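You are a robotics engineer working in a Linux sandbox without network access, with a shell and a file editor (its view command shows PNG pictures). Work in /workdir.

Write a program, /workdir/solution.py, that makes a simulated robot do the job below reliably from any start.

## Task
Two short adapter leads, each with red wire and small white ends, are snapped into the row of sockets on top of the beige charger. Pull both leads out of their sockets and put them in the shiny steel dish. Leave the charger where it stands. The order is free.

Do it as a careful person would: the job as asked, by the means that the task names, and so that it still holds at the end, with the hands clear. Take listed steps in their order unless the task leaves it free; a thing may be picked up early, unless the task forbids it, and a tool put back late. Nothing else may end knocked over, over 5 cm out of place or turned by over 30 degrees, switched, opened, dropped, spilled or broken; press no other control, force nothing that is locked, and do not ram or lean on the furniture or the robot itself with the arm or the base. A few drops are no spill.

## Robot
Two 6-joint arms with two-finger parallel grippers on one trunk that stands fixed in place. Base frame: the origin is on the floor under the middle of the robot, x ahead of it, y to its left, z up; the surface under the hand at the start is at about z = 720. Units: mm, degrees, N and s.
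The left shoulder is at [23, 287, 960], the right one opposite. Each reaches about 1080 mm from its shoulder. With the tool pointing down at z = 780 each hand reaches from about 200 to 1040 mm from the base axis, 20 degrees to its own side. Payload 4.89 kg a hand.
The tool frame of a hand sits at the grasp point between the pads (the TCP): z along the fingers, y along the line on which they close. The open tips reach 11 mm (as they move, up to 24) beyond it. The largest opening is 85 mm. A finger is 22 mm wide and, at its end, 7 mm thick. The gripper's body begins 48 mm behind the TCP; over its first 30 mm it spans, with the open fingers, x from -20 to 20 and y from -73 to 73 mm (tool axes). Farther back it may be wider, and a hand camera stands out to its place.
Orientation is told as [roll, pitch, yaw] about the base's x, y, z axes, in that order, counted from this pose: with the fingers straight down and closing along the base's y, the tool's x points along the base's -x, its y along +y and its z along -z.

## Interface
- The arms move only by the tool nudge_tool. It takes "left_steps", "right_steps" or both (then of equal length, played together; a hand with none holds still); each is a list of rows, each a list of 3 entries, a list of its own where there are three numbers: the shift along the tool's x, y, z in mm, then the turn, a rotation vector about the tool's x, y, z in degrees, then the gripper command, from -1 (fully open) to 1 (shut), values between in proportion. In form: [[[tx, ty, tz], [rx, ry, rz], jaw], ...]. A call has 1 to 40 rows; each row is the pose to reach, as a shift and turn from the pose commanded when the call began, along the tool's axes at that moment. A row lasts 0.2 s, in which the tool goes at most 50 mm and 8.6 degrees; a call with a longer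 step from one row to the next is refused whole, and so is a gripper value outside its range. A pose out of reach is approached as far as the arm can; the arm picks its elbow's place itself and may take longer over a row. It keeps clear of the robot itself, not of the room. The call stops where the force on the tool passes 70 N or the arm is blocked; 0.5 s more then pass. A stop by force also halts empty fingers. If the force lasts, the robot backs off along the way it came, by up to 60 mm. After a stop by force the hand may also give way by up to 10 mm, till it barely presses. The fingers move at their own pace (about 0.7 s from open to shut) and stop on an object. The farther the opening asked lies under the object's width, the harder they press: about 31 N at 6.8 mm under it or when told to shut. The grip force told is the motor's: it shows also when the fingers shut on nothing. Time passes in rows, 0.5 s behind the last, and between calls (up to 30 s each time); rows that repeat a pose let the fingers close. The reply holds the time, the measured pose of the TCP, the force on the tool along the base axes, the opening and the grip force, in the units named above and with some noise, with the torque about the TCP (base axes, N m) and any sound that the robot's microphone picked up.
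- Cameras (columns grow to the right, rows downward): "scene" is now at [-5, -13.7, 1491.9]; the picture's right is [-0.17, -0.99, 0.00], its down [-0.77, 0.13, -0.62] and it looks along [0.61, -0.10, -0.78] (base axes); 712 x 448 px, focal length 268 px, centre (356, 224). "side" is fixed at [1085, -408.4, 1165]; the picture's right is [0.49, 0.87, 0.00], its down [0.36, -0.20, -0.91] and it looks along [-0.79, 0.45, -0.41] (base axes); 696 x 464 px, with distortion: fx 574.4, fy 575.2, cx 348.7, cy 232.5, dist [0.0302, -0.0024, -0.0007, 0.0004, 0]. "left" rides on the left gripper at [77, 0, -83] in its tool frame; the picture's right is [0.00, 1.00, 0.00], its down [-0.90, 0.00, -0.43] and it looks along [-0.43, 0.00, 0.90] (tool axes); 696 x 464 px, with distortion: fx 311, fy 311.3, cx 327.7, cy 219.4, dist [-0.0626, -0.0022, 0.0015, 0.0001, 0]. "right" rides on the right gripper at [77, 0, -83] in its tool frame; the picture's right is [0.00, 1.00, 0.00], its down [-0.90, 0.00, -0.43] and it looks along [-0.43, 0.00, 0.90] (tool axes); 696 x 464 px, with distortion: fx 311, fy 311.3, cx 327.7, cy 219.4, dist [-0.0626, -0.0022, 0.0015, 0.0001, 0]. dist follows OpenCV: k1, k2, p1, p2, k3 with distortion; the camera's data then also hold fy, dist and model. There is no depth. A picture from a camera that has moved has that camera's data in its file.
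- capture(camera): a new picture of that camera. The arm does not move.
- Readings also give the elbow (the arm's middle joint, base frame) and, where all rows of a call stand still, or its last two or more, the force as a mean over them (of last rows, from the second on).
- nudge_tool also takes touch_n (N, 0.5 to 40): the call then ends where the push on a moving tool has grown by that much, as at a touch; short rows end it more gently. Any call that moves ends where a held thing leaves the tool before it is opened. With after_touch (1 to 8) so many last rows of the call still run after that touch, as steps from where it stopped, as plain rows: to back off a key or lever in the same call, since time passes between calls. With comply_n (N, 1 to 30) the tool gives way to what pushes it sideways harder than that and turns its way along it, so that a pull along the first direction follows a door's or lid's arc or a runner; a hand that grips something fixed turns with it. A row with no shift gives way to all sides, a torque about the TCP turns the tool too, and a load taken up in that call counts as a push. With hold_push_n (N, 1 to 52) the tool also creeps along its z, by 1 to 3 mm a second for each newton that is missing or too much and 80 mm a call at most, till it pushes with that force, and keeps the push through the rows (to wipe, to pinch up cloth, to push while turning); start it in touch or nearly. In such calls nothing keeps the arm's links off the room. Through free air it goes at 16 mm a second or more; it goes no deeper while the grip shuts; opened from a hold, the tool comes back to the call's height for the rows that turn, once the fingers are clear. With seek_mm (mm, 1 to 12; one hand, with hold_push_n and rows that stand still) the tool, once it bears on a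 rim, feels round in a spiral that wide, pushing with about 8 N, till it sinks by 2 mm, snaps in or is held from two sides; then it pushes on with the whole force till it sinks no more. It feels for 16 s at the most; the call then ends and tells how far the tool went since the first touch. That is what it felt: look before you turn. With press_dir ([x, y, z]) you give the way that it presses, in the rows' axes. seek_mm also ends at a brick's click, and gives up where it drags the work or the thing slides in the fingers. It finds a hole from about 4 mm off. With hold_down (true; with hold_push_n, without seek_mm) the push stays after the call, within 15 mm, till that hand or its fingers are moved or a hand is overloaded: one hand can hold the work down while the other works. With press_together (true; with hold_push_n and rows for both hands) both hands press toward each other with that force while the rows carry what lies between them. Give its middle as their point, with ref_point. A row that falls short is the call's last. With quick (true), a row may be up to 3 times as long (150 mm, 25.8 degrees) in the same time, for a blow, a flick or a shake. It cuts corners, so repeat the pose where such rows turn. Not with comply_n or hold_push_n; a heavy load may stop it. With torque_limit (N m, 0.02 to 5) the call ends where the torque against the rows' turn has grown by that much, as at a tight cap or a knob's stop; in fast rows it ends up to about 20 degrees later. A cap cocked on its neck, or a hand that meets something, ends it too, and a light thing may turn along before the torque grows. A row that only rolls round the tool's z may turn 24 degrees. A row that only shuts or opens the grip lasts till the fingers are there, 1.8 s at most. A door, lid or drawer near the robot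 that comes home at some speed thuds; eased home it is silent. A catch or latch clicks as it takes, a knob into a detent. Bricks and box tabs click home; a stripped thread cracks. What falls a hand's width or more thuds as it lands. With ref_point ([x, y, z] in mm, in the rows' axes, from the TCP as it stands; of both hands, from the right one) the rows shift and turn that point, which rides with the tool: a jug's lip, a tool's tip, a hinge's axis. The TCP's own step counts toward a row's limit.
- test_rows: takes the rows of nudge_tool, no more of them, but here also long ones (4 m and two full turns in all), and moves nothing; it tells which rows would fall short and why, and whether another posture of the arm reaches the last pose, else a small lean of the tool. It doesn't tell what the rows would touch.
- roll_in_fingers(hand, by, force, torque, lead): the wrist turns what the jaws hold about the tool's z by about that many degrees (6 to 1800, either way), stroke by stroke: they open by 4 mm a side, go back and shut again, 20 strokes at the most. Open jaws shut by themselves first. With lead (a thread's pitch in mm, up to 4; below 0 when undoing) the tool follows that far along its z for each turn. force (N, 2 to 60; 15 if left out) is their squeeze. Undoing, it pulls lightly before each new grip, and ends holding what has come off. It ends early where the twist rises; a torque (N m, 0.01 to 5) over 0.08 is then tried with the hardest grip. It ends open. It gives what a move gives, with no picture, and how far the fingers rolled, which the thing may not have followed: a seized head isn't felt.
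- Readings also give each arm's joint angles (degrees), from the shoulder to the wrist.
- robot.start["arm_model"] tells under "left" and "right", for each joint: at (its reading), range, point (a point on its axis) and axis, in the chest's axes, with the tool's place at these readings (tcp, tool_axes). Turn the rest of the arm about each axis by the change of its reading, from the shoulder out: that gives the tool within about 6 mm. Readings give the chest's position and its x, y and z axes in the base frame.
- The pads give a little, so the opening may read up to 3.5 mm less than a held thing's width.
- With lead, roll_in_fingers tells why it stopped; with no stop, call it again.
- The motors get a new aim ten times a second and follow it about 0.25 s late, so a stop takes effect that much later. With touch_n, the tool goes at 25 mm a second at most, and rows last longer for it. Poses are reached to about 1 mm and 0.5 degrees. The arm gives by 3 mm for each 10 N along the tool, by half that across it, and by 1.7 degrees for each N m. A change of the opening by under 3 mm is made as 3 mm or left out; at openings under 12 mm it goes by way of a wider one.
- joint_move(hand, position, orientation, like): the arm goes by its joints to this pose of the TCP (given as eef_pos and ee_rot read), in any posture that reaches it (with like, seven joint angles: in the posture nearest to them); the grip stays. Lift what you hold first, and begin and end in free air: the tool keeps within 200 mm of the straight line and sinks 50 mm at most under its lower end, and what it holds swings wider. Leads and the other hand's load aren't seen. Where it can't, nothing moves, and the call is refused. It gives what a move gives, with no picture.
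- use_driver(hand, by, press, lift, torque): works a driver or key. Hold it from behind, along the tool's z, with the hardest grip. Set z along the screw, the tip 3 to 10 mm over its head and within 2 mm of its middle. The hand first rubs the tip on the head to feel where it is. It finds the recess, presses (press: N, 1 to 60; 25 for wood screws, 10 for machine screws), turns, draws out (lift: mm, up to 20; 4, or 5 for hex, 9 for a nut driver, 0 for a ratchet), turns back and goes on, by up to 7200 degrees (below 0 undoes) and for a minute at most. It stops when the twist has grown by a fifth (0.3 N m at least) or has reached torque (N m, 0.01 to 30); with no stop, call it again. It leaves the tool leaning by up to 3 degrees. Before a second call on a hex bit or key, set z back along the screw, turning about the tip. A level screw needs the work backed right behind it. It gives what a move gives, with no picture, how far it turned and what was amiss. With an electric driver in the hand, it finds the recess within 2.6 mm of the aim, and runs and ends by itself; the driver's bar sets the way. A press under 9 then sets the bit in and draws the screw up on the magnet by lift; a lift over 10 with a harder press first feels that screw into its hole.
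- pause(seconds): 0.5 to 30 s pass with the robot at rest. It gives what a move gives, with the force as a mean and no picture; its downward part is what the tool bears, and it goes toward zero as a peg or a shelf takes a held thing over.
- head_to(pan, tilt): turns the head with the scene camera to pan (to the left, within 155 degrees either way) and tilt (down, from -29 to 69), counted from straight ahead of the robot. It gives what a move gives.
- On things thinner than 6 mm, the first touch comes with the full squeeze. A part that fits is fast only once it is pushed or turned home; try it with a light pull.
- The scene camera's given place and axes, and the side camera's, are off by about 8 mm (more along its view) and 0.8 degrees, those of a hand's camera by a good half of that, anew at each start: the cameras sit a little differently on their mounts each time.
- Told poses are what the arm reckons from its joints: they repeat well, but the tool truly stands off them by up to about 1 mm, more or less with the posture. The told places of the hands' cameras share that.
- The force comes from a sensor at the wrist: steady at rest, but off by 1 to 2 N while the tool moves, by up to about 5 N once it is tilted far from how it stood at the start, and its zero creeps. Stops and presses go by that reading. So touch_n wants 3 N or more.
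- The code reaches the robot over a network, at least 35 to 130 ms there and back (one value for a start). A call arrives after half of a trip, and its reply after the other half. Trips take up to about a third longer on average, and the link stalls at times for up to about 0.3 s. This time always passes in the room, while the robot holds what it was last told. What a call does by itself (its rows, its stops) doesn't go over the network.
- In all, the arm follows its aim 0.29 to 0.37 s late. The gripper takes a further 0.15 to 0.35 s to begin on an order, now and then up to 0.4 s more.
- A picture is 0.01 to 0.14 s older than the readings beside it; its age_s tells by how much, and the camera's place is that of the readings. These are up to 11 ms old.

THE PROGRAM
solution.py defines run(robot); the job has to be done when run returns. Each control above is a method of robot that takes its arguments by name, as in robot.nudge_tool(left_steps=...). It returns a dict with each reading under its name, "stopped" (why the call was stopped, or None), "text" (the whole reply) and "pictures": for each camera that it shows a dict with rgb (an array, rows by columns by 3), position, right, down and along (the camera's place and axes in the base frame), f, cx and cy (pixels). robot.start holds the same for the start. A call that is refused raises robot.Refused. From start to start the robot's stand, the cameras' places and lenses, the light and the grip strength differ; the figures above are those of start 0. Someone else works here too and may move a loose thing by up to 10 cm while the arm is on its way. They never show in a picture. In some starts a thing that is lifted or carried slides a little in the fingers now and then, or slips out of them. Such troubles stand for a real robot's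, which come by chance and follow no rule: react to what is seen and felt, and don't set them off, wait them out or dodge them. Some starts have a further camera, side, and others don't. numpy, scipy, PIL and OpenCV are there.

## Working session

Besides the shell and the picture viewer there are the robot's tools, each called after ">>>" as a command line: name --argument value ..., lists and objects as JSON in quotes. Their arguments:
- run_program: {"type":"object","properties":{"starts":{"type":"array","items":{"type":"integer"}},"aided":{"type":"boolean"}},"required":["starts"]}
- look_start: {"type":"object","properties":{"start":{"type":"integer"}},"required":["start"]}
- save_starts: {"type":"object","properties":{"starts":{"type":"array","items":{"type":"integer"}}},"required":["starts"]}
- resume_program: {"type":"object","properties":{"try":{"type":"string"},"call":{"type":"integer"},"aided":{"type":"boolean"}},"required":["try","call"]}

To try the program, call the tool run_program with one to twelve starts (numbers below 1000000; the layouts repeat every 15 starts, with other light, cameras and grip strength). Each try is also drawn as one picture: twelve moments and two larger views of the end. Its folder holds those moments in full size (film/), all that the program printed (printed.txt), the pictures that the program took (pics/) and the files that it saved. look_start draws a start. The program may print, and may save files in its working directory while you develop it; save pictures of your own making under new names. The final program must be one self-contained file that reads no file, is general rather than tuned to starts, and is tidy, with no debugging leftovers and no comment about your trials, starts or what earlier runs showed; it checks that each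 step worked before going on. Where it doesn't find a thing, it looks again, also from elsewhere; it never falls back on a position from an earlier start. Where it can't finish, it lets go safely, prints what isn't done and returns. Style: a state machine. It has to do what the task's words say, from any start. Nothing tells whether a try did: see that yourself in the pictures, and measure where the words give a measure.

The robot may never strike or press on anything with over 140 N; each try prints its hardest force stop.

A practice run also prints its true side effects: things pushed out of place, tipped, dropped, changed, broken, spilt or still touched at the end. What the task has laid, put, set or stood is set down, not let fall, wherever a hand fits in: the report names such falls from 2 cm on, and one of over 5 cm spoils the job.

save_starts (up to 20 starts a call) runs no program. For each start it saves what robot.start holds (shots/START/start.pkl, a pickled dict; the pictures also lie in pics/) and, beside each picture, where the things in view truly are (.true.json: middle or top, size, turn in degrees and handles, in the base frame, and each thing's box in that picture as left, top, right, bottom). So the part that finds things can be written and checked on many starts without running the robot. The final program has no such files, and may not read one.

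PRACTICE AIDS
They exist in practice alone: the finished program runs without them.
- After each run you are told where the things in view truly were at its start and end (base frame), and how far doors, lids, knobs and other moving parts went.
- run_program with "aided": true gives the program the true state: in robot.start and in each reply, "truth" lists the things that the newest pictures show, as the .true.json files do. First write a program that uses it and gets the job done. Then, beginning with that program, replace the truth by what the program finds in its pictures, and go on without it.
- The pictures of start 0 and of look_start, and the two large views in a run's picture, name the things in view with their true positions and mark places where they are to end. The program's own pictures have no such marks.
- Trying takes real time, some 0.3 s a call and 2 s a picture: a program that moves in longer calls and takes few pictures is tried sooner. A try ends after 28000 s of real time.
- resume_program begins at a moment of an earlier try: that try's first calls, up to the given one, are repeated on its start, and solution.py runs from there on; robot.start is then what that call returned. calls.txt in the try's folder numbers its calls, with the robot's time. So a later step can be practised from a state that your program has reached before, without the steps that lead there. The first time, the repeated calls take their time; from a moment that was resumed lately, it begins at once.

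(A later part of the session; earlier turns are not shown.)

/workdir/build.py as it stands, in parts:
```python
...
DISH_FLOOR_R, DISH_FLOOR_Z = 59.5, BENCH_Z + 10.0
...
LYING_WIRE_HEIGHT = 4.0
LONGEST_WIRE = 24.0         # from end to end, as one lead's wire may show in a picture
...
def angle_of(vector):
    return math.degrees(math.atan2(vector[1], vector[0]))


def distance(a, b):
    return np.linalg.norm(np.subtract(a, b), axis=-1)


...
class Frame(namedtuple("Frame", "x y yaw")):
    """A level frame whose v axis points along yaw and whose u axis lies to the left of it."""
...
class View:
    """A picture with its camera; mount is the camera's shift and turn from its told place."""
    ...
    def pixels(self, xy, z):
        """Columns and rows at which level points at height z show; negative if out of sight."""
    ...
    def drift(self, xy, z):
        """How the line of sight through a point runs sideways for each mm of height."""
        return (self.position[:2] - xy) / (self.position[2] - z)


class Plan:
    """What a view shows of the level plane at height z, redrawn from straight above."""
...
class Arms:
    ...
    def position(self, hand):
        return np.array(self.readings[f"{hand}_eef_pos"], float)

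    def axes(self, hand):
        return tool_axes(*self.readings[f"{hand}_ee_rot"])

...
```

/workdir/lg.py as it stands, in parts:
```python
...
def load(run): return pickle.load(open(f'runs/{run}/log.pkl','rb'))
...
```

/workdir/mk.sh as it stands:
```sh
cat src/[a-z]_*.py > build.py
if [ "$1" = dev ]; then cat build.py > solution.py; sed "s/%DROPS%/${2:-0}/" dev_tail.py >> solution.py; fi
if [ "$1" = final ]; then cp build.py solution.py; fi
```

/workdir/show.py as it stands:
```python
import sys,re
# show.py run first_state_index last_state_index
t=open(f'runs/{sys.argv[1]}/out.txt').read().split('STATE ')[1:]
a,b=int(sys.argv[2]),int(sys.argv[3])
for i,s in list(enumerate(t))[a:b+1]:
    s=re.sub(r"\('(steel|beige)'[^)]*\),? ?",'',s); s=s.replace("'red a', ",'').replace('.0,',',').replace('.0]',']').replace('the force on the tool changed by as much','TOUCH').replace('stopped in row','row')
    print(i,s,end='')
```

```bash
cd /workdir && cat vis.py | head -30; cat > t8.py <<'EOF'
import pickle,glob,numpy as np,cv2
from build import *
cal=pickle.load(open('v/cal.pkl','rb'))
data=[]
for f in sorted(glob.glob('runs/0*/log.pkl')):
    name=f.split('/')[1]
    for e in pickle.load(open(f,'rb')):
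        if e.get('cam') not in('left','right') or 'pic' not in e: continue
        m=e['mounts'].get(e['cam']) if 'mounts' in e else (cal[name,e['cam']][1] if (name,e['cam']) in cal else None)
        data.append(dict(name=name,n=e.get('n'),tag=e['tag'],pic=e['pic'],mount=m,truth=[t for t in e['truth'] if 'centre' in t and any(k in t['name'] for k in('adapter','steel','beige'))]))
pickle.dump(data,open('v/all.pkl','wb')); print(len(data))
seen={}
for d in data:
    dish=[t for t in d['truth'] if 'steel' in t['name']]
    for t in d['truth']:
        if 'adapter' in t['name'] and t['centre'][2]<745 and (not dish or distance(t['centre'][:2],dish[0]['centre'][:2])>70):
            seen.setdefault((d['name'],tuple(t['centre']),t['yaw'],t['tilt']),[]).append(d['n'])
for k,v in seen.items(): print(k,len(v),v[:8])
EOF
python t8.py
```

```text
import numpy as np, cv2, math, pickle, glob
def project(p,pts):
    d=np.asarray(pts,float)-p['position']
    z=d@p['along']; zz=np.maximum(z,1e-3); x=d@p['right']/zz; y=d@p['down']/zz
    r2=x*x+y*y; ok=(z>1)&(r2<3.5)
    if 'dist' in p:
        k1,k2,p1,p2,k3=p['dist']; k=1+r2*(k1+r2*(k2+r2*k3))
        x,y=x*k+2*p1*x*y+p2*(r2+2*x*x), y*k+p1*(r2+2*y*y)+2*p2*x*y
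    return np.where(ok,p['f']*x+p['cx'],-99),np.where(ok,p.get('fy',p['f'])*y+p['cy'],-99)
def rect(p,c,z,half,res,yaw=0):
    a=math.radians(yaw); xs=np.arange(-half[0],half[0]+1e-6,res); ys=np.arange(-half[1],half[1]+1e-6,res)
    X,Y=np.meshgrid(xs,ys,indexing='ij')
    P=np.stack([c[0]+X*math.cos(a)-Y*math.sin(a),c[1]+X*math.sin(a)+Y*math.cos(a),np.full_like(X,z)],-1)
    u,v=project(p,P)
    return cv2.remap(p['rgb'],u.astype('f4'),v.astype('f4'),cv2.INTER_LINEAR)
def logs(pat='0*'):
    for r in sorted(glob.glob(f'runs/{pat}/log.pkl')):
        yield r.split('/')[1],pickle.load(open(r,'rb'))
def thing(e,name):
    return [t for t in e['truth'] if name in t['name']]
654
('008_start3', (252.0, -51.0, 724.0), 117.0, 33) 2 [None, None]
('008_start5', (403.0, 111.0, 723.0), -26.0, 86) 8 [None, None, None, None, None, None, None, None]
('008_start9', (423.0, 194.0, 723.0), -82.0, 89) 1 [None]
('008_start9', (423.0, 194.0, 723.0), -105.0, 84) 1 [None]
('010_start9', (455.0, -126.0, 724.0), -115.0, 88) 2 [None, None]
('012_start5', (418.0, -40.0, 724.0), -45.0, 88) 3 [49, 51, 53]
('012_start8', (412.0, -25.0, 723.0), -176.0, 86) 3 [103, 105, 107]
('013_start0', (280.0, 74.0, 728.0), -120.0, 164) 115 [51, 53, 55, 58, 60, 62, 64, 66]
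('013_start0', (393.0, -222.0, 723.0), -21.0, 86) 3 [129, 131, 133]
('013_start0', (396.0, -135.0, 723.0), -13.0, 86) 3 [143, 145, 147]
('013_start0', (403.0, -244.0, 723.0), 15.0, 86) 12 [161, 163, 165, 173, 175, 177, 185, 187]
('013_start0', (403.0, -246.0, 723.0), 15.0, 86) 12 [211, 213, 215, 223, 225, 227, 235, 237]
('013_start0', (402.0, -246.0, 723.0), 15.0, 86) 6 [259, 261, 263, 271, 273, 275]
('013_start0', (402.0, -246.0, 723.0), 23.0, 86) 12 [285, 287, 289, 297, 299, 301, 309, 311]
('013_start2', (317.0, 62.0, 724.0), -94.0, 88) 3 [100, 102, 104]
('013_start2', (402.0, -35.0, 724.0), -53.0, 88) 3 [118, 120, 122]
('013_start2', (473.0, -128.0, 723.0), -12.0, 86) 3 [136, 138, 140]
('013_start2', (461.0, -108.0, 724.0), 118.0, 88) 3 [151, 153, 155]
('013_start4', (346.0, 174.0, 724.0), 28.0, 88) 3 [49, 51, 53]
('013_start4', (345.0, 163.0, 724.0), 22.0, 88) 3 [66, 68, 70]
('013_start4', (477.0, -126.0, 723.0), 174.0, 86) 3 [127, 129, 131]
('013_start4', (490.0, -128.0, 723.0), 137.0, 86) 3 [145, 147, 149]
('013_start6', (292.0, 108.0, 724.0), 79.0, 33) 3 [47, 49, 51]
('013_start6', (377.0, -210.0, 724.0), 23.0, 88) 3 [110, 112, 114]
('013_start7', (331.0, 46.0, 724.0), 148.0, 88) 3 [96, 98, 100]
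```

```bash
cd /workdir && cat > t9.py <<'EOF'
import pickle,numpy as np,cv2
from build import *
data=pickle.load(open('v/all.pkl','rb'))
seen={}
for i,d in enumerate(data):
    dish=[t for t in d['truth'] if 'steel' in t['name']]
    for t in d['truth']:
        if 'adapter' in t['name'] and t['centre'][2]<745 and (not dish or distance(t['centre'][:2],dish[0]['centre'][:2])>70):
            seen.setdefault((d['name'],tuple(t['centre']),t['yaw'],t['tilt']),[]).append(i)
tiles=[]
for k,v in seen.items():
    if k[1][1]in(-246,): continue
    i=v[min(2,len(v)-1)]; d=data[i]
    p=Plan(View(d['pic'],d['mount']),Frame(*k[1][:2],0),724,24,24,0.25)
    t=np.clip(p.rgb,0,255).astype(np.uint8)[::-1,::-1].copy()
    cv2.putText(t,f"{i} y{k[2]:.0f} t{k[3]}",(3,15),0,0.5,(255,255,0))
    tiles.append(t)
d=[d for d in data if d['name']=='013_start0' and d['tag']=='PICK_UP' and d['pic']['position'][1]<-370]
for e in d[:2]+d[-2:]:
    p=Plan(View(e['pic'],e['mount']),Frame(*([595,-383] if e['n']<450 else [625,-391]),0),735,48,48,0.5)
    tiles.append(np.clip(p.rgb,0,255).astype(np.uint8)[::-1,::-1].copy())
while len(tiles)%7: tiles.append(tiles[0]*0)
cv2.imwrite('v/t9.png',np.vstack([np.hstack(tiles[i:i+7]) for i in range(0,len(tiles),7)])[...,::-1])
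EOF
python t9.py
```

```text
(no output)
```

View /workdir/v/t9.png

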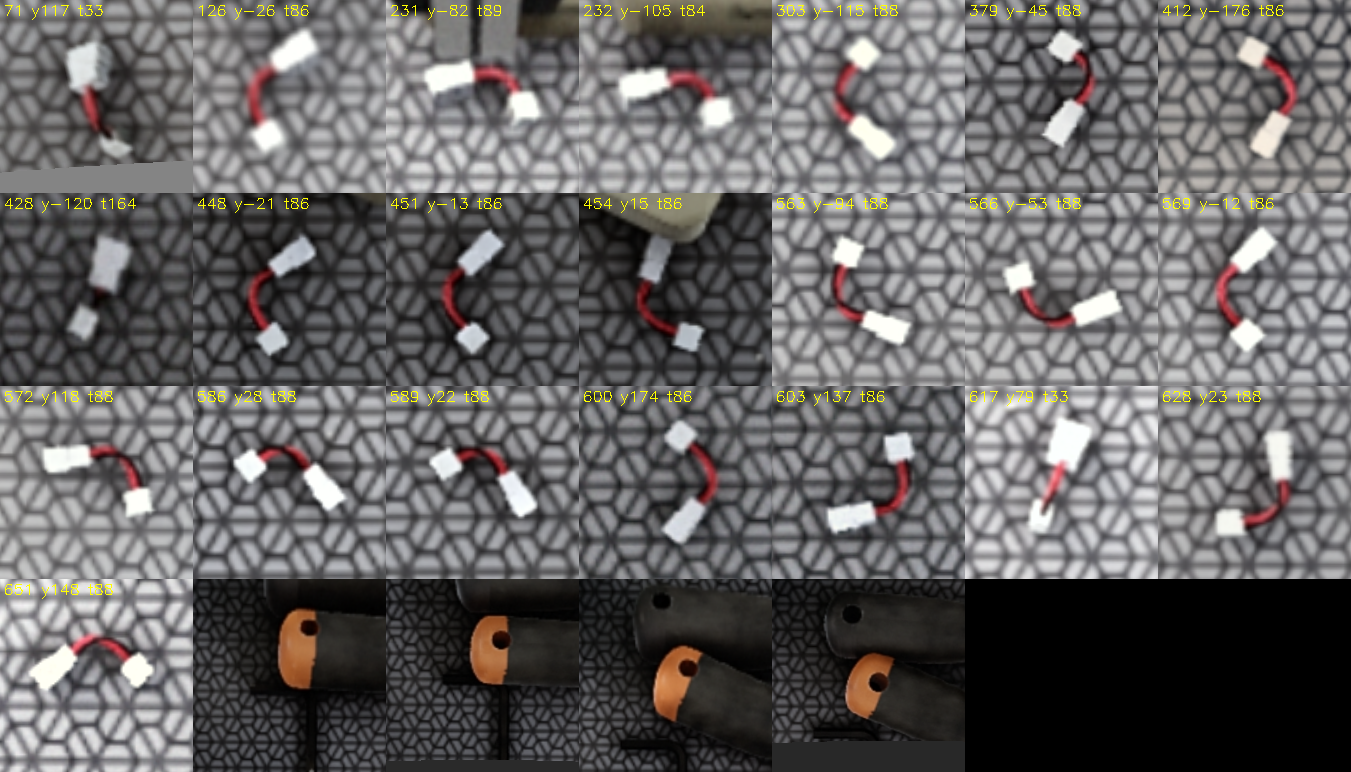

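```bash
cd /workdir && python show.py 013_start0 17 19 | cut -c1-150; grep -n "STATE" runs/013_start2/out.txt | awk '{print NR-1,$2}' | paste -s; grep -n "STATE" runs/013_start4/out.txt | awk '{print NR-1,$2}' | paste -s
```

```text
17 PICK_UP right charger [419.9, 49.8, -0.5] dish [ 553. -234.] plugged [] cand [ 390.97106599 -214.33807107]
  130 t=225.5 right [390.4, -214.2, 825.2] [0, 0.1, -0.1] F=[1, -0.2, 0.4] w=85.2 
  CAP 131 right [([393, -222, 723], -21, 86), ([280, 74, 728], -120, 164), ]
  132 t=227.1 right [456.1, -214.9, 824.7] [-0.1, -0.2, -0.1] F=[-0.5, -0.5, 0.4] w=85.2 
  CAP 133 right [([393, -222, 723], -21, 86), ([280, 74, 728], -120, 164), ]
  134 t=230.2 right [401.9, -223.8, 815.4] [-0.1, -0.2, -60.7] F=[0.3, -0.2, -0.2] w=22.4 
  135 t=232.2 right [402, -223.9, 815.4] [-0.1, -0.2, -60.6] F=[0.6, -0.3, -0.3] w=22.4 
  136 t=237.1 right [402.3, -224.6, 756.1] [-0.1, -0.2, -60.6] F=[-0.3, -0.2, 0.3] w=22.4 
  137 t=240.6 right [402.4, -224.8, 743.6] [-0.1, -0.2, -61.1] F=[0.4, 0.4, 0.9] w=22.4 row 15 (right hand): the force on the tool changed by as mu
  138 t=241.8 right [402.5, -224.8, 744.7] [-0.1, -0.2, -61.1] F=[-0.2, -0.3, 0.3] w=22.4 
  139 t=244.1 right [402.5, -224.8, 744.7] [-0.1, -0.2, -61.1] F=[-0.2, -0.1, 0.5] w=0.0 
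  140 t=246.6 right [402.5, -224.9, 744.7] [-0.1, -0.2, -61.1] F=[-0.3, -0.5, 0.4] w=22.0 
18 SEARCH right charger [419.9, 49.8, -0.5] dish [ 553. -234.] plugged [] cand [ 390.97106599 -214.33807107]
  141 t=248.3 right [402.4, -224.7, 870.5] [-0.1, -0.2, -61.1] F=[0.1, 0.4, -1.2] w=22.0 
  142 t=251.0 right [415.7, -214.6, 869.2] [0.2, 0, 0.3] F=[-0.3, -0.2, -0.2] w=85.2 
  CAP 143 right [([396, -135, 723], -13, 86), ([280, 74, 728], -120, 164), ]
19 PICK_UP right charger [419.9, 49.8, -0.5] dish [ 553. -234.] plugged [] cand [ 394.07844124 -128.2695873 ]
  144 t=253.2 right [394, -128.5, 825.2] [0.1, 0.1, -0.3] F=[0.3, -0.1, 0.6] w=85.2 
  CAP 145 right [([396, -135, 723], -13, 86), ([280, 74, 728], -120, 164), ]
  146 t=254.8 right [458.7, -127.9, 825.4] [0.1, 0.1, 0.2] F=[0.3, 0.5, -0.6] w=85.2 
  CAP 147 right [([396, -135, 723], -13, 86), ([280, 74, 728], -120, 164), ]
  148 t=257.7 right [406.7, -135.9, 814.9] [0, -0.5, -52.1] F=[0.8, -0.6, 0.3] w=21.6 
  149 t=259.6 right [406.8, -135.9, 814.9] [0, -0.5, -52] F=[0.7, -0.5, 0.2] w=21.6 
  150 t=264.5 right [406.5, -135.9, 756.1] [0, -0.5, -52] F=[0.6, 0.9, 0] w=21.6 
  151 t=268.1 right [406.7, -135.7, 743.8] [0, -0.5, -52] F=[0.2, 0.4, 1] w=21.6 row 15 (right hand): the force on the tool changed by as mu
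  152 t=269.2 right [406.5, -135.7, 744.9] [0, -0.5, -52] F=[0.5, -0.5, 0.3] w=21.6 
  153 t=271.6 right [406.6, -135.7, 744.9] [0, -0.5, -52] F=[0.1, -0.2, 0.3] w=4.8 
  154 t=273.1 right [406.2, -136.9, 768] [0, -0.5, -52] F=[0.3, 0, -0.8] w=4.8 
0 SURVEY	1 INSPECT	2 COUNT	3 INSPECT	4 STRADDLE	5 HOLD	6 PULL	7 CARRY	8 SET_DOWN	9 COUNT	10 INSPECT	11 STRADDLE	12 HOLD	13 PULL	14 SEARCH	15 PICK_UP	16 CARRY	17 SEARCH	18 PICK_UP	19 CARRY	20 SEARCH	21 PICK_UP	22 SEARCH	23 PICK_UP	24 CARRY	25 SET_DOWN	26 COUNT	27 BACK_OFF
0 SURVEY	1 INSPECT	2 COUNT	3 INSPECT	4 STRADDLE	5 HOLD	6 PULL	7 CARRY	8 SEARCH	9 PICK_UP	10 CARRY	11 SEARCH	12 PICK_UP	13 CARRY	14 COUNT	15 INSPECT	16 STRADDLE	17 HOLD	18 PULL	19 CARRY	20 SEARCH	21 PICK_UP	22 CARRY	23 SEARCH	24 PICK_UP	25 CARRY	26 SET_DOWN	27 COUNT	28 BACK_OFF
```

```bash
cd /workdir && python show.py 013_start2 21 23 | cut -c1-150; for r in 012_start5 012_start8 013_start2 013_start4 013_start6 013_start7; do echo $r; grep -B3 -A1 "w=[0-9]\.[0-9] $" runs/$r/out.txt | grep -A3 "row.*force" | grep " 74[3-9]\.[0-9]\]" | grep "w=[0-9]\.[0-9] " | cut -c1-110; done
```

```text
21 PICK_UP right charger [470.6, 99.2, -0.3] dish [ 604.  -184.5] plugged [] cand [ 470.9462766  -121.51489362]
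  137 t=267.8 right [471.1, -121.4, 825.2] [-0.1, 0.1, 0.3] F=[0.3, -0.5, 0.8] w=85.0 
  CAP 138 right [([473, -128, 723], -12, 86), ([604, -157, 737], -6, 84), ]
  139 t=269.5 right [536.3, -122.1, 825] [-0.1, 0.1, -0.1] F=[-0.3, -0.2, 0.3] w=85.0 
  CAP 140 right [([473, -128, 723], -12, 86), ([604, -157, 737], -6, 84), ]
  141 t=272.4 right [484.4, -129.4, 815] [0.3, -0.4, -51.2] F=[0.7, 0.3, 0.3] w=21.8 
  142 t=274.3 right [484.4, -129.4, 815] [0.3, -0.4, -51.1] F=[0.6, 0, 0.4] w=21.8 
  143 t=279.3 right [484.2, -129.8, 755.7] [0.3, -0.4, -51.1] F=[0.5, -0.1, 0.8] w=21.8 
  144 t=283.0 right [484.3, -129.8, 743.9] [0.2, -0.3, -51.1] F=[0.2, 0, 0.9] w=21.8 row 15 (right hand): the force on the tool changed by as mu
  145 t=284.1 right [484.5, -129.7, 745] [0.3, -0.3, -51.1] F=[0, 0.1, 0.8] w=21.8 
  146 t=286.5 right [484.5, -129.6, 745] [0.3, -0.4, -51.1] F=[0, -0.1, 0.6] w=4.7 
  147 t=288.2 right [484.1, -129.7, 767.4] [0.3, -0.4, -51.1] F=[0.1, 0, 0.5] w=0.0 row 4 (right hand): the held thing left the tool; the comma
  148 t=290.6 right [484.1, -129.7, 767.4] [0.3, -0.4, -51.1] F=[0, 0, 0.4] w=21.8 
22 SEARCH right charger [470.6, 99.2, -0.3] dish [ 604.  -184.5] plugged [] cand [ 470.9462766  -121.51489362]
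  149 t=292.1 right [484.3, -129.4, 870.2] [0.3, -0.4, -51.1] F=[-0.1, 0.1, 0.3] w=21.8 
  150 t=294.7 right [508.8, -130.3, 870.2] [-0.2, -0.1, -0.1] F=[0.3, 0, 0.7] w=85.0 
  CAP 151 right [([461, -108, 724], 118, 88), ([604, -157, 737], -6, 84), ]
23 PICK_UP right charger [470.6, 99.2, -0.3] dish [ 604.  -184.5] plugged [] cand [ 465.34333333 -113.8       ]
  152 t=296.6 right [465.4, -113.8, 825.2] [0.5, 0.2, -0.1] F=[0.2, 0.2, 0.8] w=85.0 
  CAP 153 right [([461, -108, 724], 118, 88), ([604, -157, 737], -6, 84), ]
  154 t=298.2 right [530.5, -113.8, 824.5] [-0.2, 0.1, -0.1] F=[-0.4, 0.3, 0.4] w=85.0 
  CAP 155 right [([461, -108, 724], 118, 88), ([604, -157, 737], -6, 84), ]
  156 t=301.8 right [465.7, -98, 815.5] [0.2, -0.1, -76.2] F=[0.5, 0, 0.4] w=22.2 
  157 t=303.7 right [465.8, -98.1, 815.5] [0.2, -0.1, -76.2] F=[0.4, 0.2, 0.5] w=22.2 
  158 t=308.7 right [466.5, -97.8, 755.7] [0.2, -0.1, -76.2] F=[0, 0.1, 0.6] w=22.2 
  159 t=312.3 right [466.8, -97.8, 743.8] [0.1, -0.1, -76.2] F=[0.1, 0, 0.8] w=22.2 row 15 (right hand): the force on the tool changed by as mu
  160 t=313.4 right [467, -97.9, 744.9] [0.2, -0.1, -76.2] F=[0.3, 0.1, 0.2] w=22.2 
  161 t=316.0 right [466.9, -97.9, 744.9] [0.2, -0.1, -76.2] F=[-0.2, -0.2, 0.3] w=4.7 
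  162 t=317.5 right [466.4, -98.5, 768.4] [0.2, -0.1, -76.2] F=[0.1, -0.2, 0.3] w=4.7 
012_start5
  59 t=111.6 left [409.3, -38.5, 745.4] [0.1, -0.1, -38.0] F=[0.3, 0.6, 0.1] w=4.8 
012_start8
  113 t=219.6 right [400.8, -28.2, 745.0] [0.0, -0.1, -31.9] F=[-0.2, -0.7, 0.6] w=4.8 
013_start2
  110 t=217.2 right [306.9, 55.8, 744.9] [0.0, 0.4, 74.7] F=[0.2, -0.4, 0.0] w=4.7 
  128 t=252.0 right [398.7, -45.6, 745.0] [0.2, 0.4, -65.2] F=[0.1, 0.0, 0.5] w=4.7 
  146 t=286.5 right [484.5, -129.6, 745.0] [0.3, -0.4, -51.1] F=[0.0, -0.1, 0.6] w=4.7 
  161 t=316.0 right [466.9, -97.9, 744.9] [0.2, -0.1, -76.2] F=[-0.2, -0.2, 0.3] w=4.7 
013_start4
  59 t=113.0 left [343.4, 164.4, 745.3] [-0.2, 0.0, 38.4] F=[0.7, 0.1, -0.3] w=4.9 
  76 t=141.1 left [339.8, 153.4, 745.4] [-0.1, -0.2, 28.5] F=[0.5, 0.2, -0.3] w=4.9 
  137 t=261.2 right [465.6, -127.0, 745.3] [-0.3, 0.2, -43.7] F=[0.0, 0.4, 0.6] w=4.9 
  155 t=293.9 right [482.1, -121.1, 745.4] [-0.3, 0.0, -81.0] F=[-0.3, 0.0, 0.4] w=4.9 
013_start6
  57 t=114.0 left [303.6, 106.1, 745.0] [-0.3, -0.2, -17.7] F=[-0.1, -0.5, 0.5] w=7.1 
  120 t=243.1 right [385.8, -215.5, 745.1] [-0.3, -0.3, 10.6] F=[0.1, -0.5, 0.4] w=4.8 
013_start7
  106 t=207.4 right [331.1, 57.9, 745.0] [0.1, -0.1, -47.2] F=[-0.4, 0.4, 0.1] w=4.9 
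```

```bash
cd /workdir && cat > src/e_leads.py <<'EOF'


# ---------------------------------------------------------------- finding loose leads

def extent(points):
    return 2 * cv2.minEnclosingCircle(points.astype(np.float32))[1]


def short_wires(plan, longest, least_area):
    """The level points of each short, thin piece of red wire."""
    redness = plan.redness()
    labels, _ = ndimage.label(ndimage.binary_dilation(redness > 0.15, iterations=round(1 / plan.step)))
    wires = []
    for label, box in enumerate(ndimage.find_objects(labels), 1):
        piece = np.where(labels[box] == label, redness[box], 0)
        if piece.max() < 0.25 or not plan.seen[box].all() or extent(plan.xy[box][piece > 0.15]) > longest + 5:
            continue
        points = plan.xy[box][piece > 0.45 * piece.max()]
        if extent(points) < longest and least_area < len(points) * plan.step ** 2 < 3.5 * longest:
            wires.append(points)
    return wires


def leads_in_dish(view, dish):
    """Where the leads in the dish lie; two whose wires touch are told twice."""
    plan = Plan(view, Frame(*dish, 0), DISH_FLOOR_Z + LYING_WIRE_HEIGHT, 80, 80, 0.5)
    plan.rgb[distance(plan.xy, dish) > DISH_FLOOR_R + 3] = plan.usual_grey    # the wall mirrors them
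    places = []
    for wire in short_wires(plan, 2 * LONGEST_WIRE, least_area=7):
        places += [wire.mean(0)] * (2 if extent(wire) > LONGEST_WIRE else 1)
    return places


def white_ends(plan, whiteness, wire):
    """The level points of the white ends beside a wire, two at the most, the larger first."""
    gap = distance(plan.xy, wire.mean(0))
    peak, ground = whiteness[gap < 14].max(), np.median(whiteness[gap < 26])
    if peak < 1.25 * ground + 10:
        return []
    labels, count = ndimage.label((gap < 26) & (whiteness > (peak + ground) / 2))
    blobs = [plan.xy[labels == label] for label in range(1, count + 1)]
    ends = [blob for blob in blobs if 8 < len(blob) * plan.step ** 2 < 170 and extent(blob) < 20
            and distance(blob[:, None], wire).min() < 8]
    return sorted(ends, key=len, reverse=True)[:2]


Lying = namedtuple("Lying", "middle grip yaw ends_seen")


def lying_leads(view, near, span, surface_z):
    """What looks like a lead within span of near, the nearest first.

    Each comes with the middle of its wire, and the place and outward angle of its larger end.
    """
    plan = Plan(view, Frame(*near, 0), surface_z + LYING_WIRE_HEIGHT, span + 45, span + 45, 0.5)
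    bright_and_grey = np.maximum(2 * plan.rgb.min(-1) - plan.rgb.max(-1), 0)
    over_pattern = cv2.getStructuringElement(cv2.MORPH_ELLIPSE, (7, 7))
    whiteness = cv2.morphologyEx(bright_and_grey, cv2.MORPH_OPEN, over_pattern)
    leads = []
    for wire in short_wires(plan, LONGEST_WIRE, least_area=1.5):
        middle = wire.mean(0)
        if distance(middle, near) < span:
            ends = white_ends(plan, whiteness, wire)
            part = ends[0] if ends else wire
            grip = part.mean(0)
            _, (length, width), (axis, _) = np.linalg.svd(part - grip, full_matrices=False)
            if len(ends) == 2 and length < 1.5 * width:
                axis = grip - ends[1].mean(0)
            outward = axis if axis @ (grip - middle) >= 0 else -axis
            leads.append(Lying(middle, grip, angle_of(outward), len(ends)))
    return sorted(leads, key=lambda lead: distance(lead.middle, near))
EOF
sh mk.sh; cat > t10.py <<'EOF'
import pickle,numpy as np,cv2,sys,time
from multiprocessing import Pool
from build import *
data=pickle.load(open('v/all.pkl','rb'))
def job(i):
    d=data[i]; v=View(d['pic'],d['mount'])
    if v.position[2]>960 or v.axes[2,2]>-0.8: return i,None,None
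    c=v.position[:2]+v.axes[:2,2]/np.linalg.norm(v.axes[:2,2])*60
    T=[t for t in d['truth'] if 'adapter' in t['name']]
    dish=[t for t in d['truth'] if 'steel' in t['name']]
    loose=[t for t in T if t['centre'][2]<730 and distance(t['centre'][:2],c)<120 and all(0<x<y for x,y in zip(v.pixels(np.array(t['centre'][:2])-[16,0],724),(696,464)))]
    L=lying_leads(v,c,170,720)
    res=[(t['centre'],t['tilt'],max([l.ends_seen for l in L if distance(l.middle,t['centre'][:2])<14],default=-1)) for t in loose]
    def near_true(l): return any(distance(l.middle+v.drift(l.middle,724)*(t['centre'][2]-724),t['centre'][:2])<25 for t in T) or any(distance(l.middle+v.drift(l.middle,724)*25,t['centre'][:2])<85 for t in dish)
    fp=[(np.round(l.middle).tolist(),l.ends_seen) for l in L if l.ends_seen and not near_true(l)]
    return i,res,fp
if __name__=='__main__':
    cv2.setNumThreads(1)
    R=Pool(8).map(job,range(len(data)))
    from collections import Counter
    print(Counter(r[2] for i,res,fp in R if res for r in res))
    for i,res,fp in R:
        if res and any(r[2]<2 for r in res): print('miss',i,data[i]['name'],data[i]['tag'],res,np.round(data[i]['pic']['position']))
    print(Counter(f[1] for i,res,fp in R if fp for f in fp))
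    print([(i,f) for i,res,fp in R if fp for f in fp if f[1]==2][:30])
    print(Counter((round(f[0][0]/20)*20,round(f[0][1]/20)*20) for i,res,fp in R if fp for f in fp if f[1]==1).most_common(20))
EOF
nproc; time python t10.py | cut -c1-900 | tail -50
```

```text
2
Counter({2: 99, 1: 1})
miss 615 013_start6 SEARCH [([292.0, 108.0, 724.0], 33, 1)] [294.  99. 952.]
Counter({1: 27, 2: 18})
[(203, ([643.0, -319.0], 2)), (432, ([557.0, 192.0], 2)), (508, ([594.0, -384.0], 2)), (512, ([591.0, -465.0], 2)), (524, ([599.0, -387.0], 2)), (527, ([574.0, -515.0], 2)), (527, ([570.0, -528.0], 2)), (530, ([582.0, -459.0], 2)), (530, ([570.0, -527.0], 2)), (533, ([572.0, -512.0], 2)), (533, ([567.0, -524.0], 2)), (536, ([579.0, -485.0], 2)), (536, ([574.0, -498.0], 2)), (536, ([569.0, -508.0], 2)), (538, ([640.0, -494.0], 2)), (539, ([579.0, -486.0], 2)), (539, ([574.0, -497.0], 2)), (629, ([594.0, -371.0], 2))]
[((600, -380), 7), ((640, -280), 4), ((640, -260), 4), ((580, -460), 4), ((640, 220), 2), ((640, -380), 2), ((680, -340), 1), ((640, -320), 1), ((640, -500), 1), ((560, -540), 1)]
real	3m4.470s
user	5m1.813s
sys	0m49.926s
```

```bash
cd /workdir && cat > t11.py <<'EOF'
import pickle,numpy as np,cv2
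from build import *
import build
data=pickle.load(open('v/all.pkl','rb'))
FP=[(203,(643,-319)),(432,(557,192)),(508,(594,-384)),(512,(591,-465)),(524,(599,-387)),(527,(574,-515)),(530,(582,-459)),(533,(572,-512)),(536,(579,-485)),(538,(640,-494)),(539,(574,-497)),(629,(594,-371)),(615,(292,108)),(428,(280,74))]
seen={}
for i,d in enumerate(data):
    for t in d['truth']:
        if 'adapter' in t['name'] and t['centre'][2]<730 and d['tag'] in('SEARCH','PICK_UP') and distance(t['centre'][:2],d['pic']['position'][:2])<130:
            seen.setdefault((d['name'],tuple(t['centre'])),[]).append((i,t['centre'][:2]))
TP=[x for v in seen.values() for x in v[:3]]
pickle.dump((FP,TP),open('v/cases.pkl','wb'))
orig=build.white_ends
def spy(plan,wh,wire):
    e=orig(plan,wh,wire); gap=distance(plan.xy,wire.mean(0))
    spy.o=[len(wire)/4,[len(b)/4 for b in e],round(float(distance(e[0].mean(0),e[1].mean(0))),1) if len(e)==2 else None,round(float(wh[gap<14].max()/plan.usual_grey),2),round(float(np.median(wh[gap<26])/plan.usual_grey),2)]
    spy.all.append(spy.o)
    return e
build.white_ends=spy
tiles=[]
for k,(i,xy) in enumerate(FP+TP):
    d=data[i]; v=View(d['pic'],d['mount']); spy.all=[]
    L=lying_leads(v,np.array(xy,float),13,720); print('FP' if k<12 else 'TP',i,spy.all[:2])
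    if k<14:
        p=Plan(v,Frame(*xy,0),724,32,32,1/3); t=np.clip(p.rgb,0,255).astype(np.uint8)[::-1,::-1].copy(); cv2.putText(t,str(i),(3,15),0,0.5,(255,255,0)); tiles.append(t)
cv2.imwrite('v/t9.png',np.vstack([np.hstack(tiles[i:i+7]) for i in range(0,len(tiles),7)])[...,::-1])
EOF
python t11.py
```

```text
FP 203 [[41.25, [14.75], None, 1.02, 0.47]]
FP 432 [[10.0, [42.75, 10.0], 12.9, 0.6, 0.06]]
FP 508 [[26.5, [11.25], None, 0.81, 0.13]]
FP 512 [[47.0, [12.0], None, 1.16, 0.42]]
FP 524 [[23.75, [8.25], None, 0.71, 0.25]]
FP 527 []
FP 530 [[26.5, [34.75, 14.5], 13.6, 1.3, 0.45]]
FP 533 [[8.25, [30.0, 28.75], 8.9, 3.83, 0.79]]
FP 536 [[5.5, [29.0, 17.0], 11.4, 2.41, 0.7]]
FP 538 [[6.5, [10.0, 8.25], 3.8, 1.39, 0.68]]
FP 539 []
FP 629 []
TP 615 [[31.25, [77.5], None, 1.58, 0.85]]
TP 428 [[5.0, [89.25, 35.25], 16.4, 2.02, 0.64]]
TP 377 [[34.75, [63.5, 38.5], 19.4, 2.02, 0.82]]
TP 378 [[34.75, [66.0, 38.25], 18.7, 2.0, 0.79]]
TP 379 [[29.25, [57.25, 37.75], 19.3, 2.09, 0.8]]
TP 410 [[50.75, [68.0, 38.5], 21.3, 1.84, 0.96]]
TP 411 [[43.0, [73.25, 47.25], 20.5, 1.73, 0.84]]
TP 412 [[43.25, [57.0, 34.5], 21.4, 1.9, 0.94]]
TP 426 [[8.0, [86.25, 31.25], 20.2, 2.33, 0.8]]
TP 427 [[11.25, [92.5, 32.75], 18.9, 2.23, 0.81]]
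TP 428 [[5.0, [89.25, 35.25], 16.4, 2.02, 0.64]]
TP 446 [[49.25, [56.5, 35.0], 21.8, 2.59, 0.73]]
TP 447 [[56.0, [55.0, 37.25], 22.4, 2.47, 0.68]]
TP 448 [[50.5, [54.25, 35.5], 21.4, 2.4, 0.66]]
TP 449 [[52.75, [56.5, 39.75], 22.1, 2.59, 0.88]]
TP 450 [[50.75, [58.5, 40.0], 22.7, 2.5, 0.78]]
TP 451 [[48.25, [56.75, 34.0], 21.5, 2.53, 0.78]]
TP 452 [[48.75, [39.5, 36.75], 20.3, 2.34, 0.73]]
TP 453 [[55.75, [36.0, 32.5], 21.0, 2.4, 0.63]]
TP 454 [[49.25, [42.25, 34.25], 20.5, 2.31, 0.68]]
TP 464 [[55.5, [37.0, 30.5], 20.9, 2.39, 0.7]]
TP 465 [[59.25, [34.25, 32.25], 20.6, 2.32, 0.63]]
TP 466 [[50.0, [40.25, 34.75], 20.4, 2.25, 0.67]]
TP 476 [[55.25, [35.75, 25.0], 19.9, 2.37, 0.69]]
TP 477 [[57.5, [33.75, 28.25], 20.7, 2.32, 0.65]]
TP 478 [[48.75, [49.0, 38.0], 20.7, 2.29, 0.68]]
TP 561 [[36.25, [58.25, 35.5], 21.8, 1.55, 0.9]]
TP 562 [[34.0, [57.25, 39.25], 20.2, 1.44, 0.78]]
TP 563 [[36.75, [55.5, 35.0], 21.0, 1.57, 0.81]]
TP 564 [[47.25, [65.0, 40.25], 21.6, 1.59, 0.88]]
TP 565 [[43.0, [61.75, 36.0], 21.0, 1.62, 0.85]]
TP 566 [[36.0, [59.5, 35.25], 21.2, 1.73, 0.87]]
TP 567 [[47.0, [71.5, 37.5], 22.1, 1.74, 0.91]]
TP 568 [[53.25, [74.0, 40.25], 22.3, 1.6, 0.85]]
TP 569 [[41.0, [61.25, 36.75], 21.9, 1.75, 0.88]]
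TP 570 [[38.5, [60.75, 37.5], 22.0, 1.77, 0.94]]
TP 571 [[40.75, [68.5, 34.5], 21.5, 1.69, 0.88]]
TP 572 [[37.75, [56.5, 35.5], 21.3, 1.85, 0.91]]
TP 584 [[30.5, [56.75, 35.75], 19.3, 1.98, 0.81]]
TP 585 [[31.0, [55.5, 38.25], 19.0, 1.91, 0.8]]
TP 586 [[30.0, [58.25, 34.25], 19.2, 1.92, 0.78]]
TP 587 [[34.75, [58.75, 34.75], 18.5, 2.03, 0.88]]
TP 588 [[34.5, [62.5, 38.5], 18.6, 1.77, 0.82]]
TP 589 [[33.5, [53.25, 35.5], 19.7, 1.95, 0.79]]
TP 598 [[43.0, [58.75, 36.25], 20.7, 2.06, 0.82]]
TP 599 [[46.5, [65.5, 34.5], 20.3, 1.99, 0.78]]
TP 600 [[41.0, [59.0, 36.5], 21.4, 2.01, 0.78]]
TP 601 [[48.5, [54.5, 33.5], 20.9, 2.11, 0.8]]
TP 602 [[46.0, [62.75, 36.25], 20.4, 1.98, 0.77]]
TP 603 [[41.5, [59.0, 36.5], 21.3, 2.11, 0.75]]
TP 615 [[31.25, [77.5], None, 1.58, 0.85]]
TP 616 [[28.25, [69.75, 16.0], 22.9, 1.44, 0.85]]
TP 617 [[24.25, [89.75, 16.75], 21.7, 1.41, 0.82]]
TP 626 [[43.25, [56.25, 35.75], 21.1, 1.93, 0.93]]
TP 627 [[46.5, [70.5, 40.0], 22.2, 1.63, 0.85]]
TP 628 [[42.25, [61.25, 36.75], 21.6, 1.78, 0.84]]
TP 649 [[39.5, [70.75, 42.0], 21.3, 1.45, 0.83]]
TP 650 [[36.5, [65.5, 35.75], 21.1, 1.66, 0.8]]
TP 651 [[38.0, [65.0, 39.5], 21.0, 1.39, 0.81]]
```

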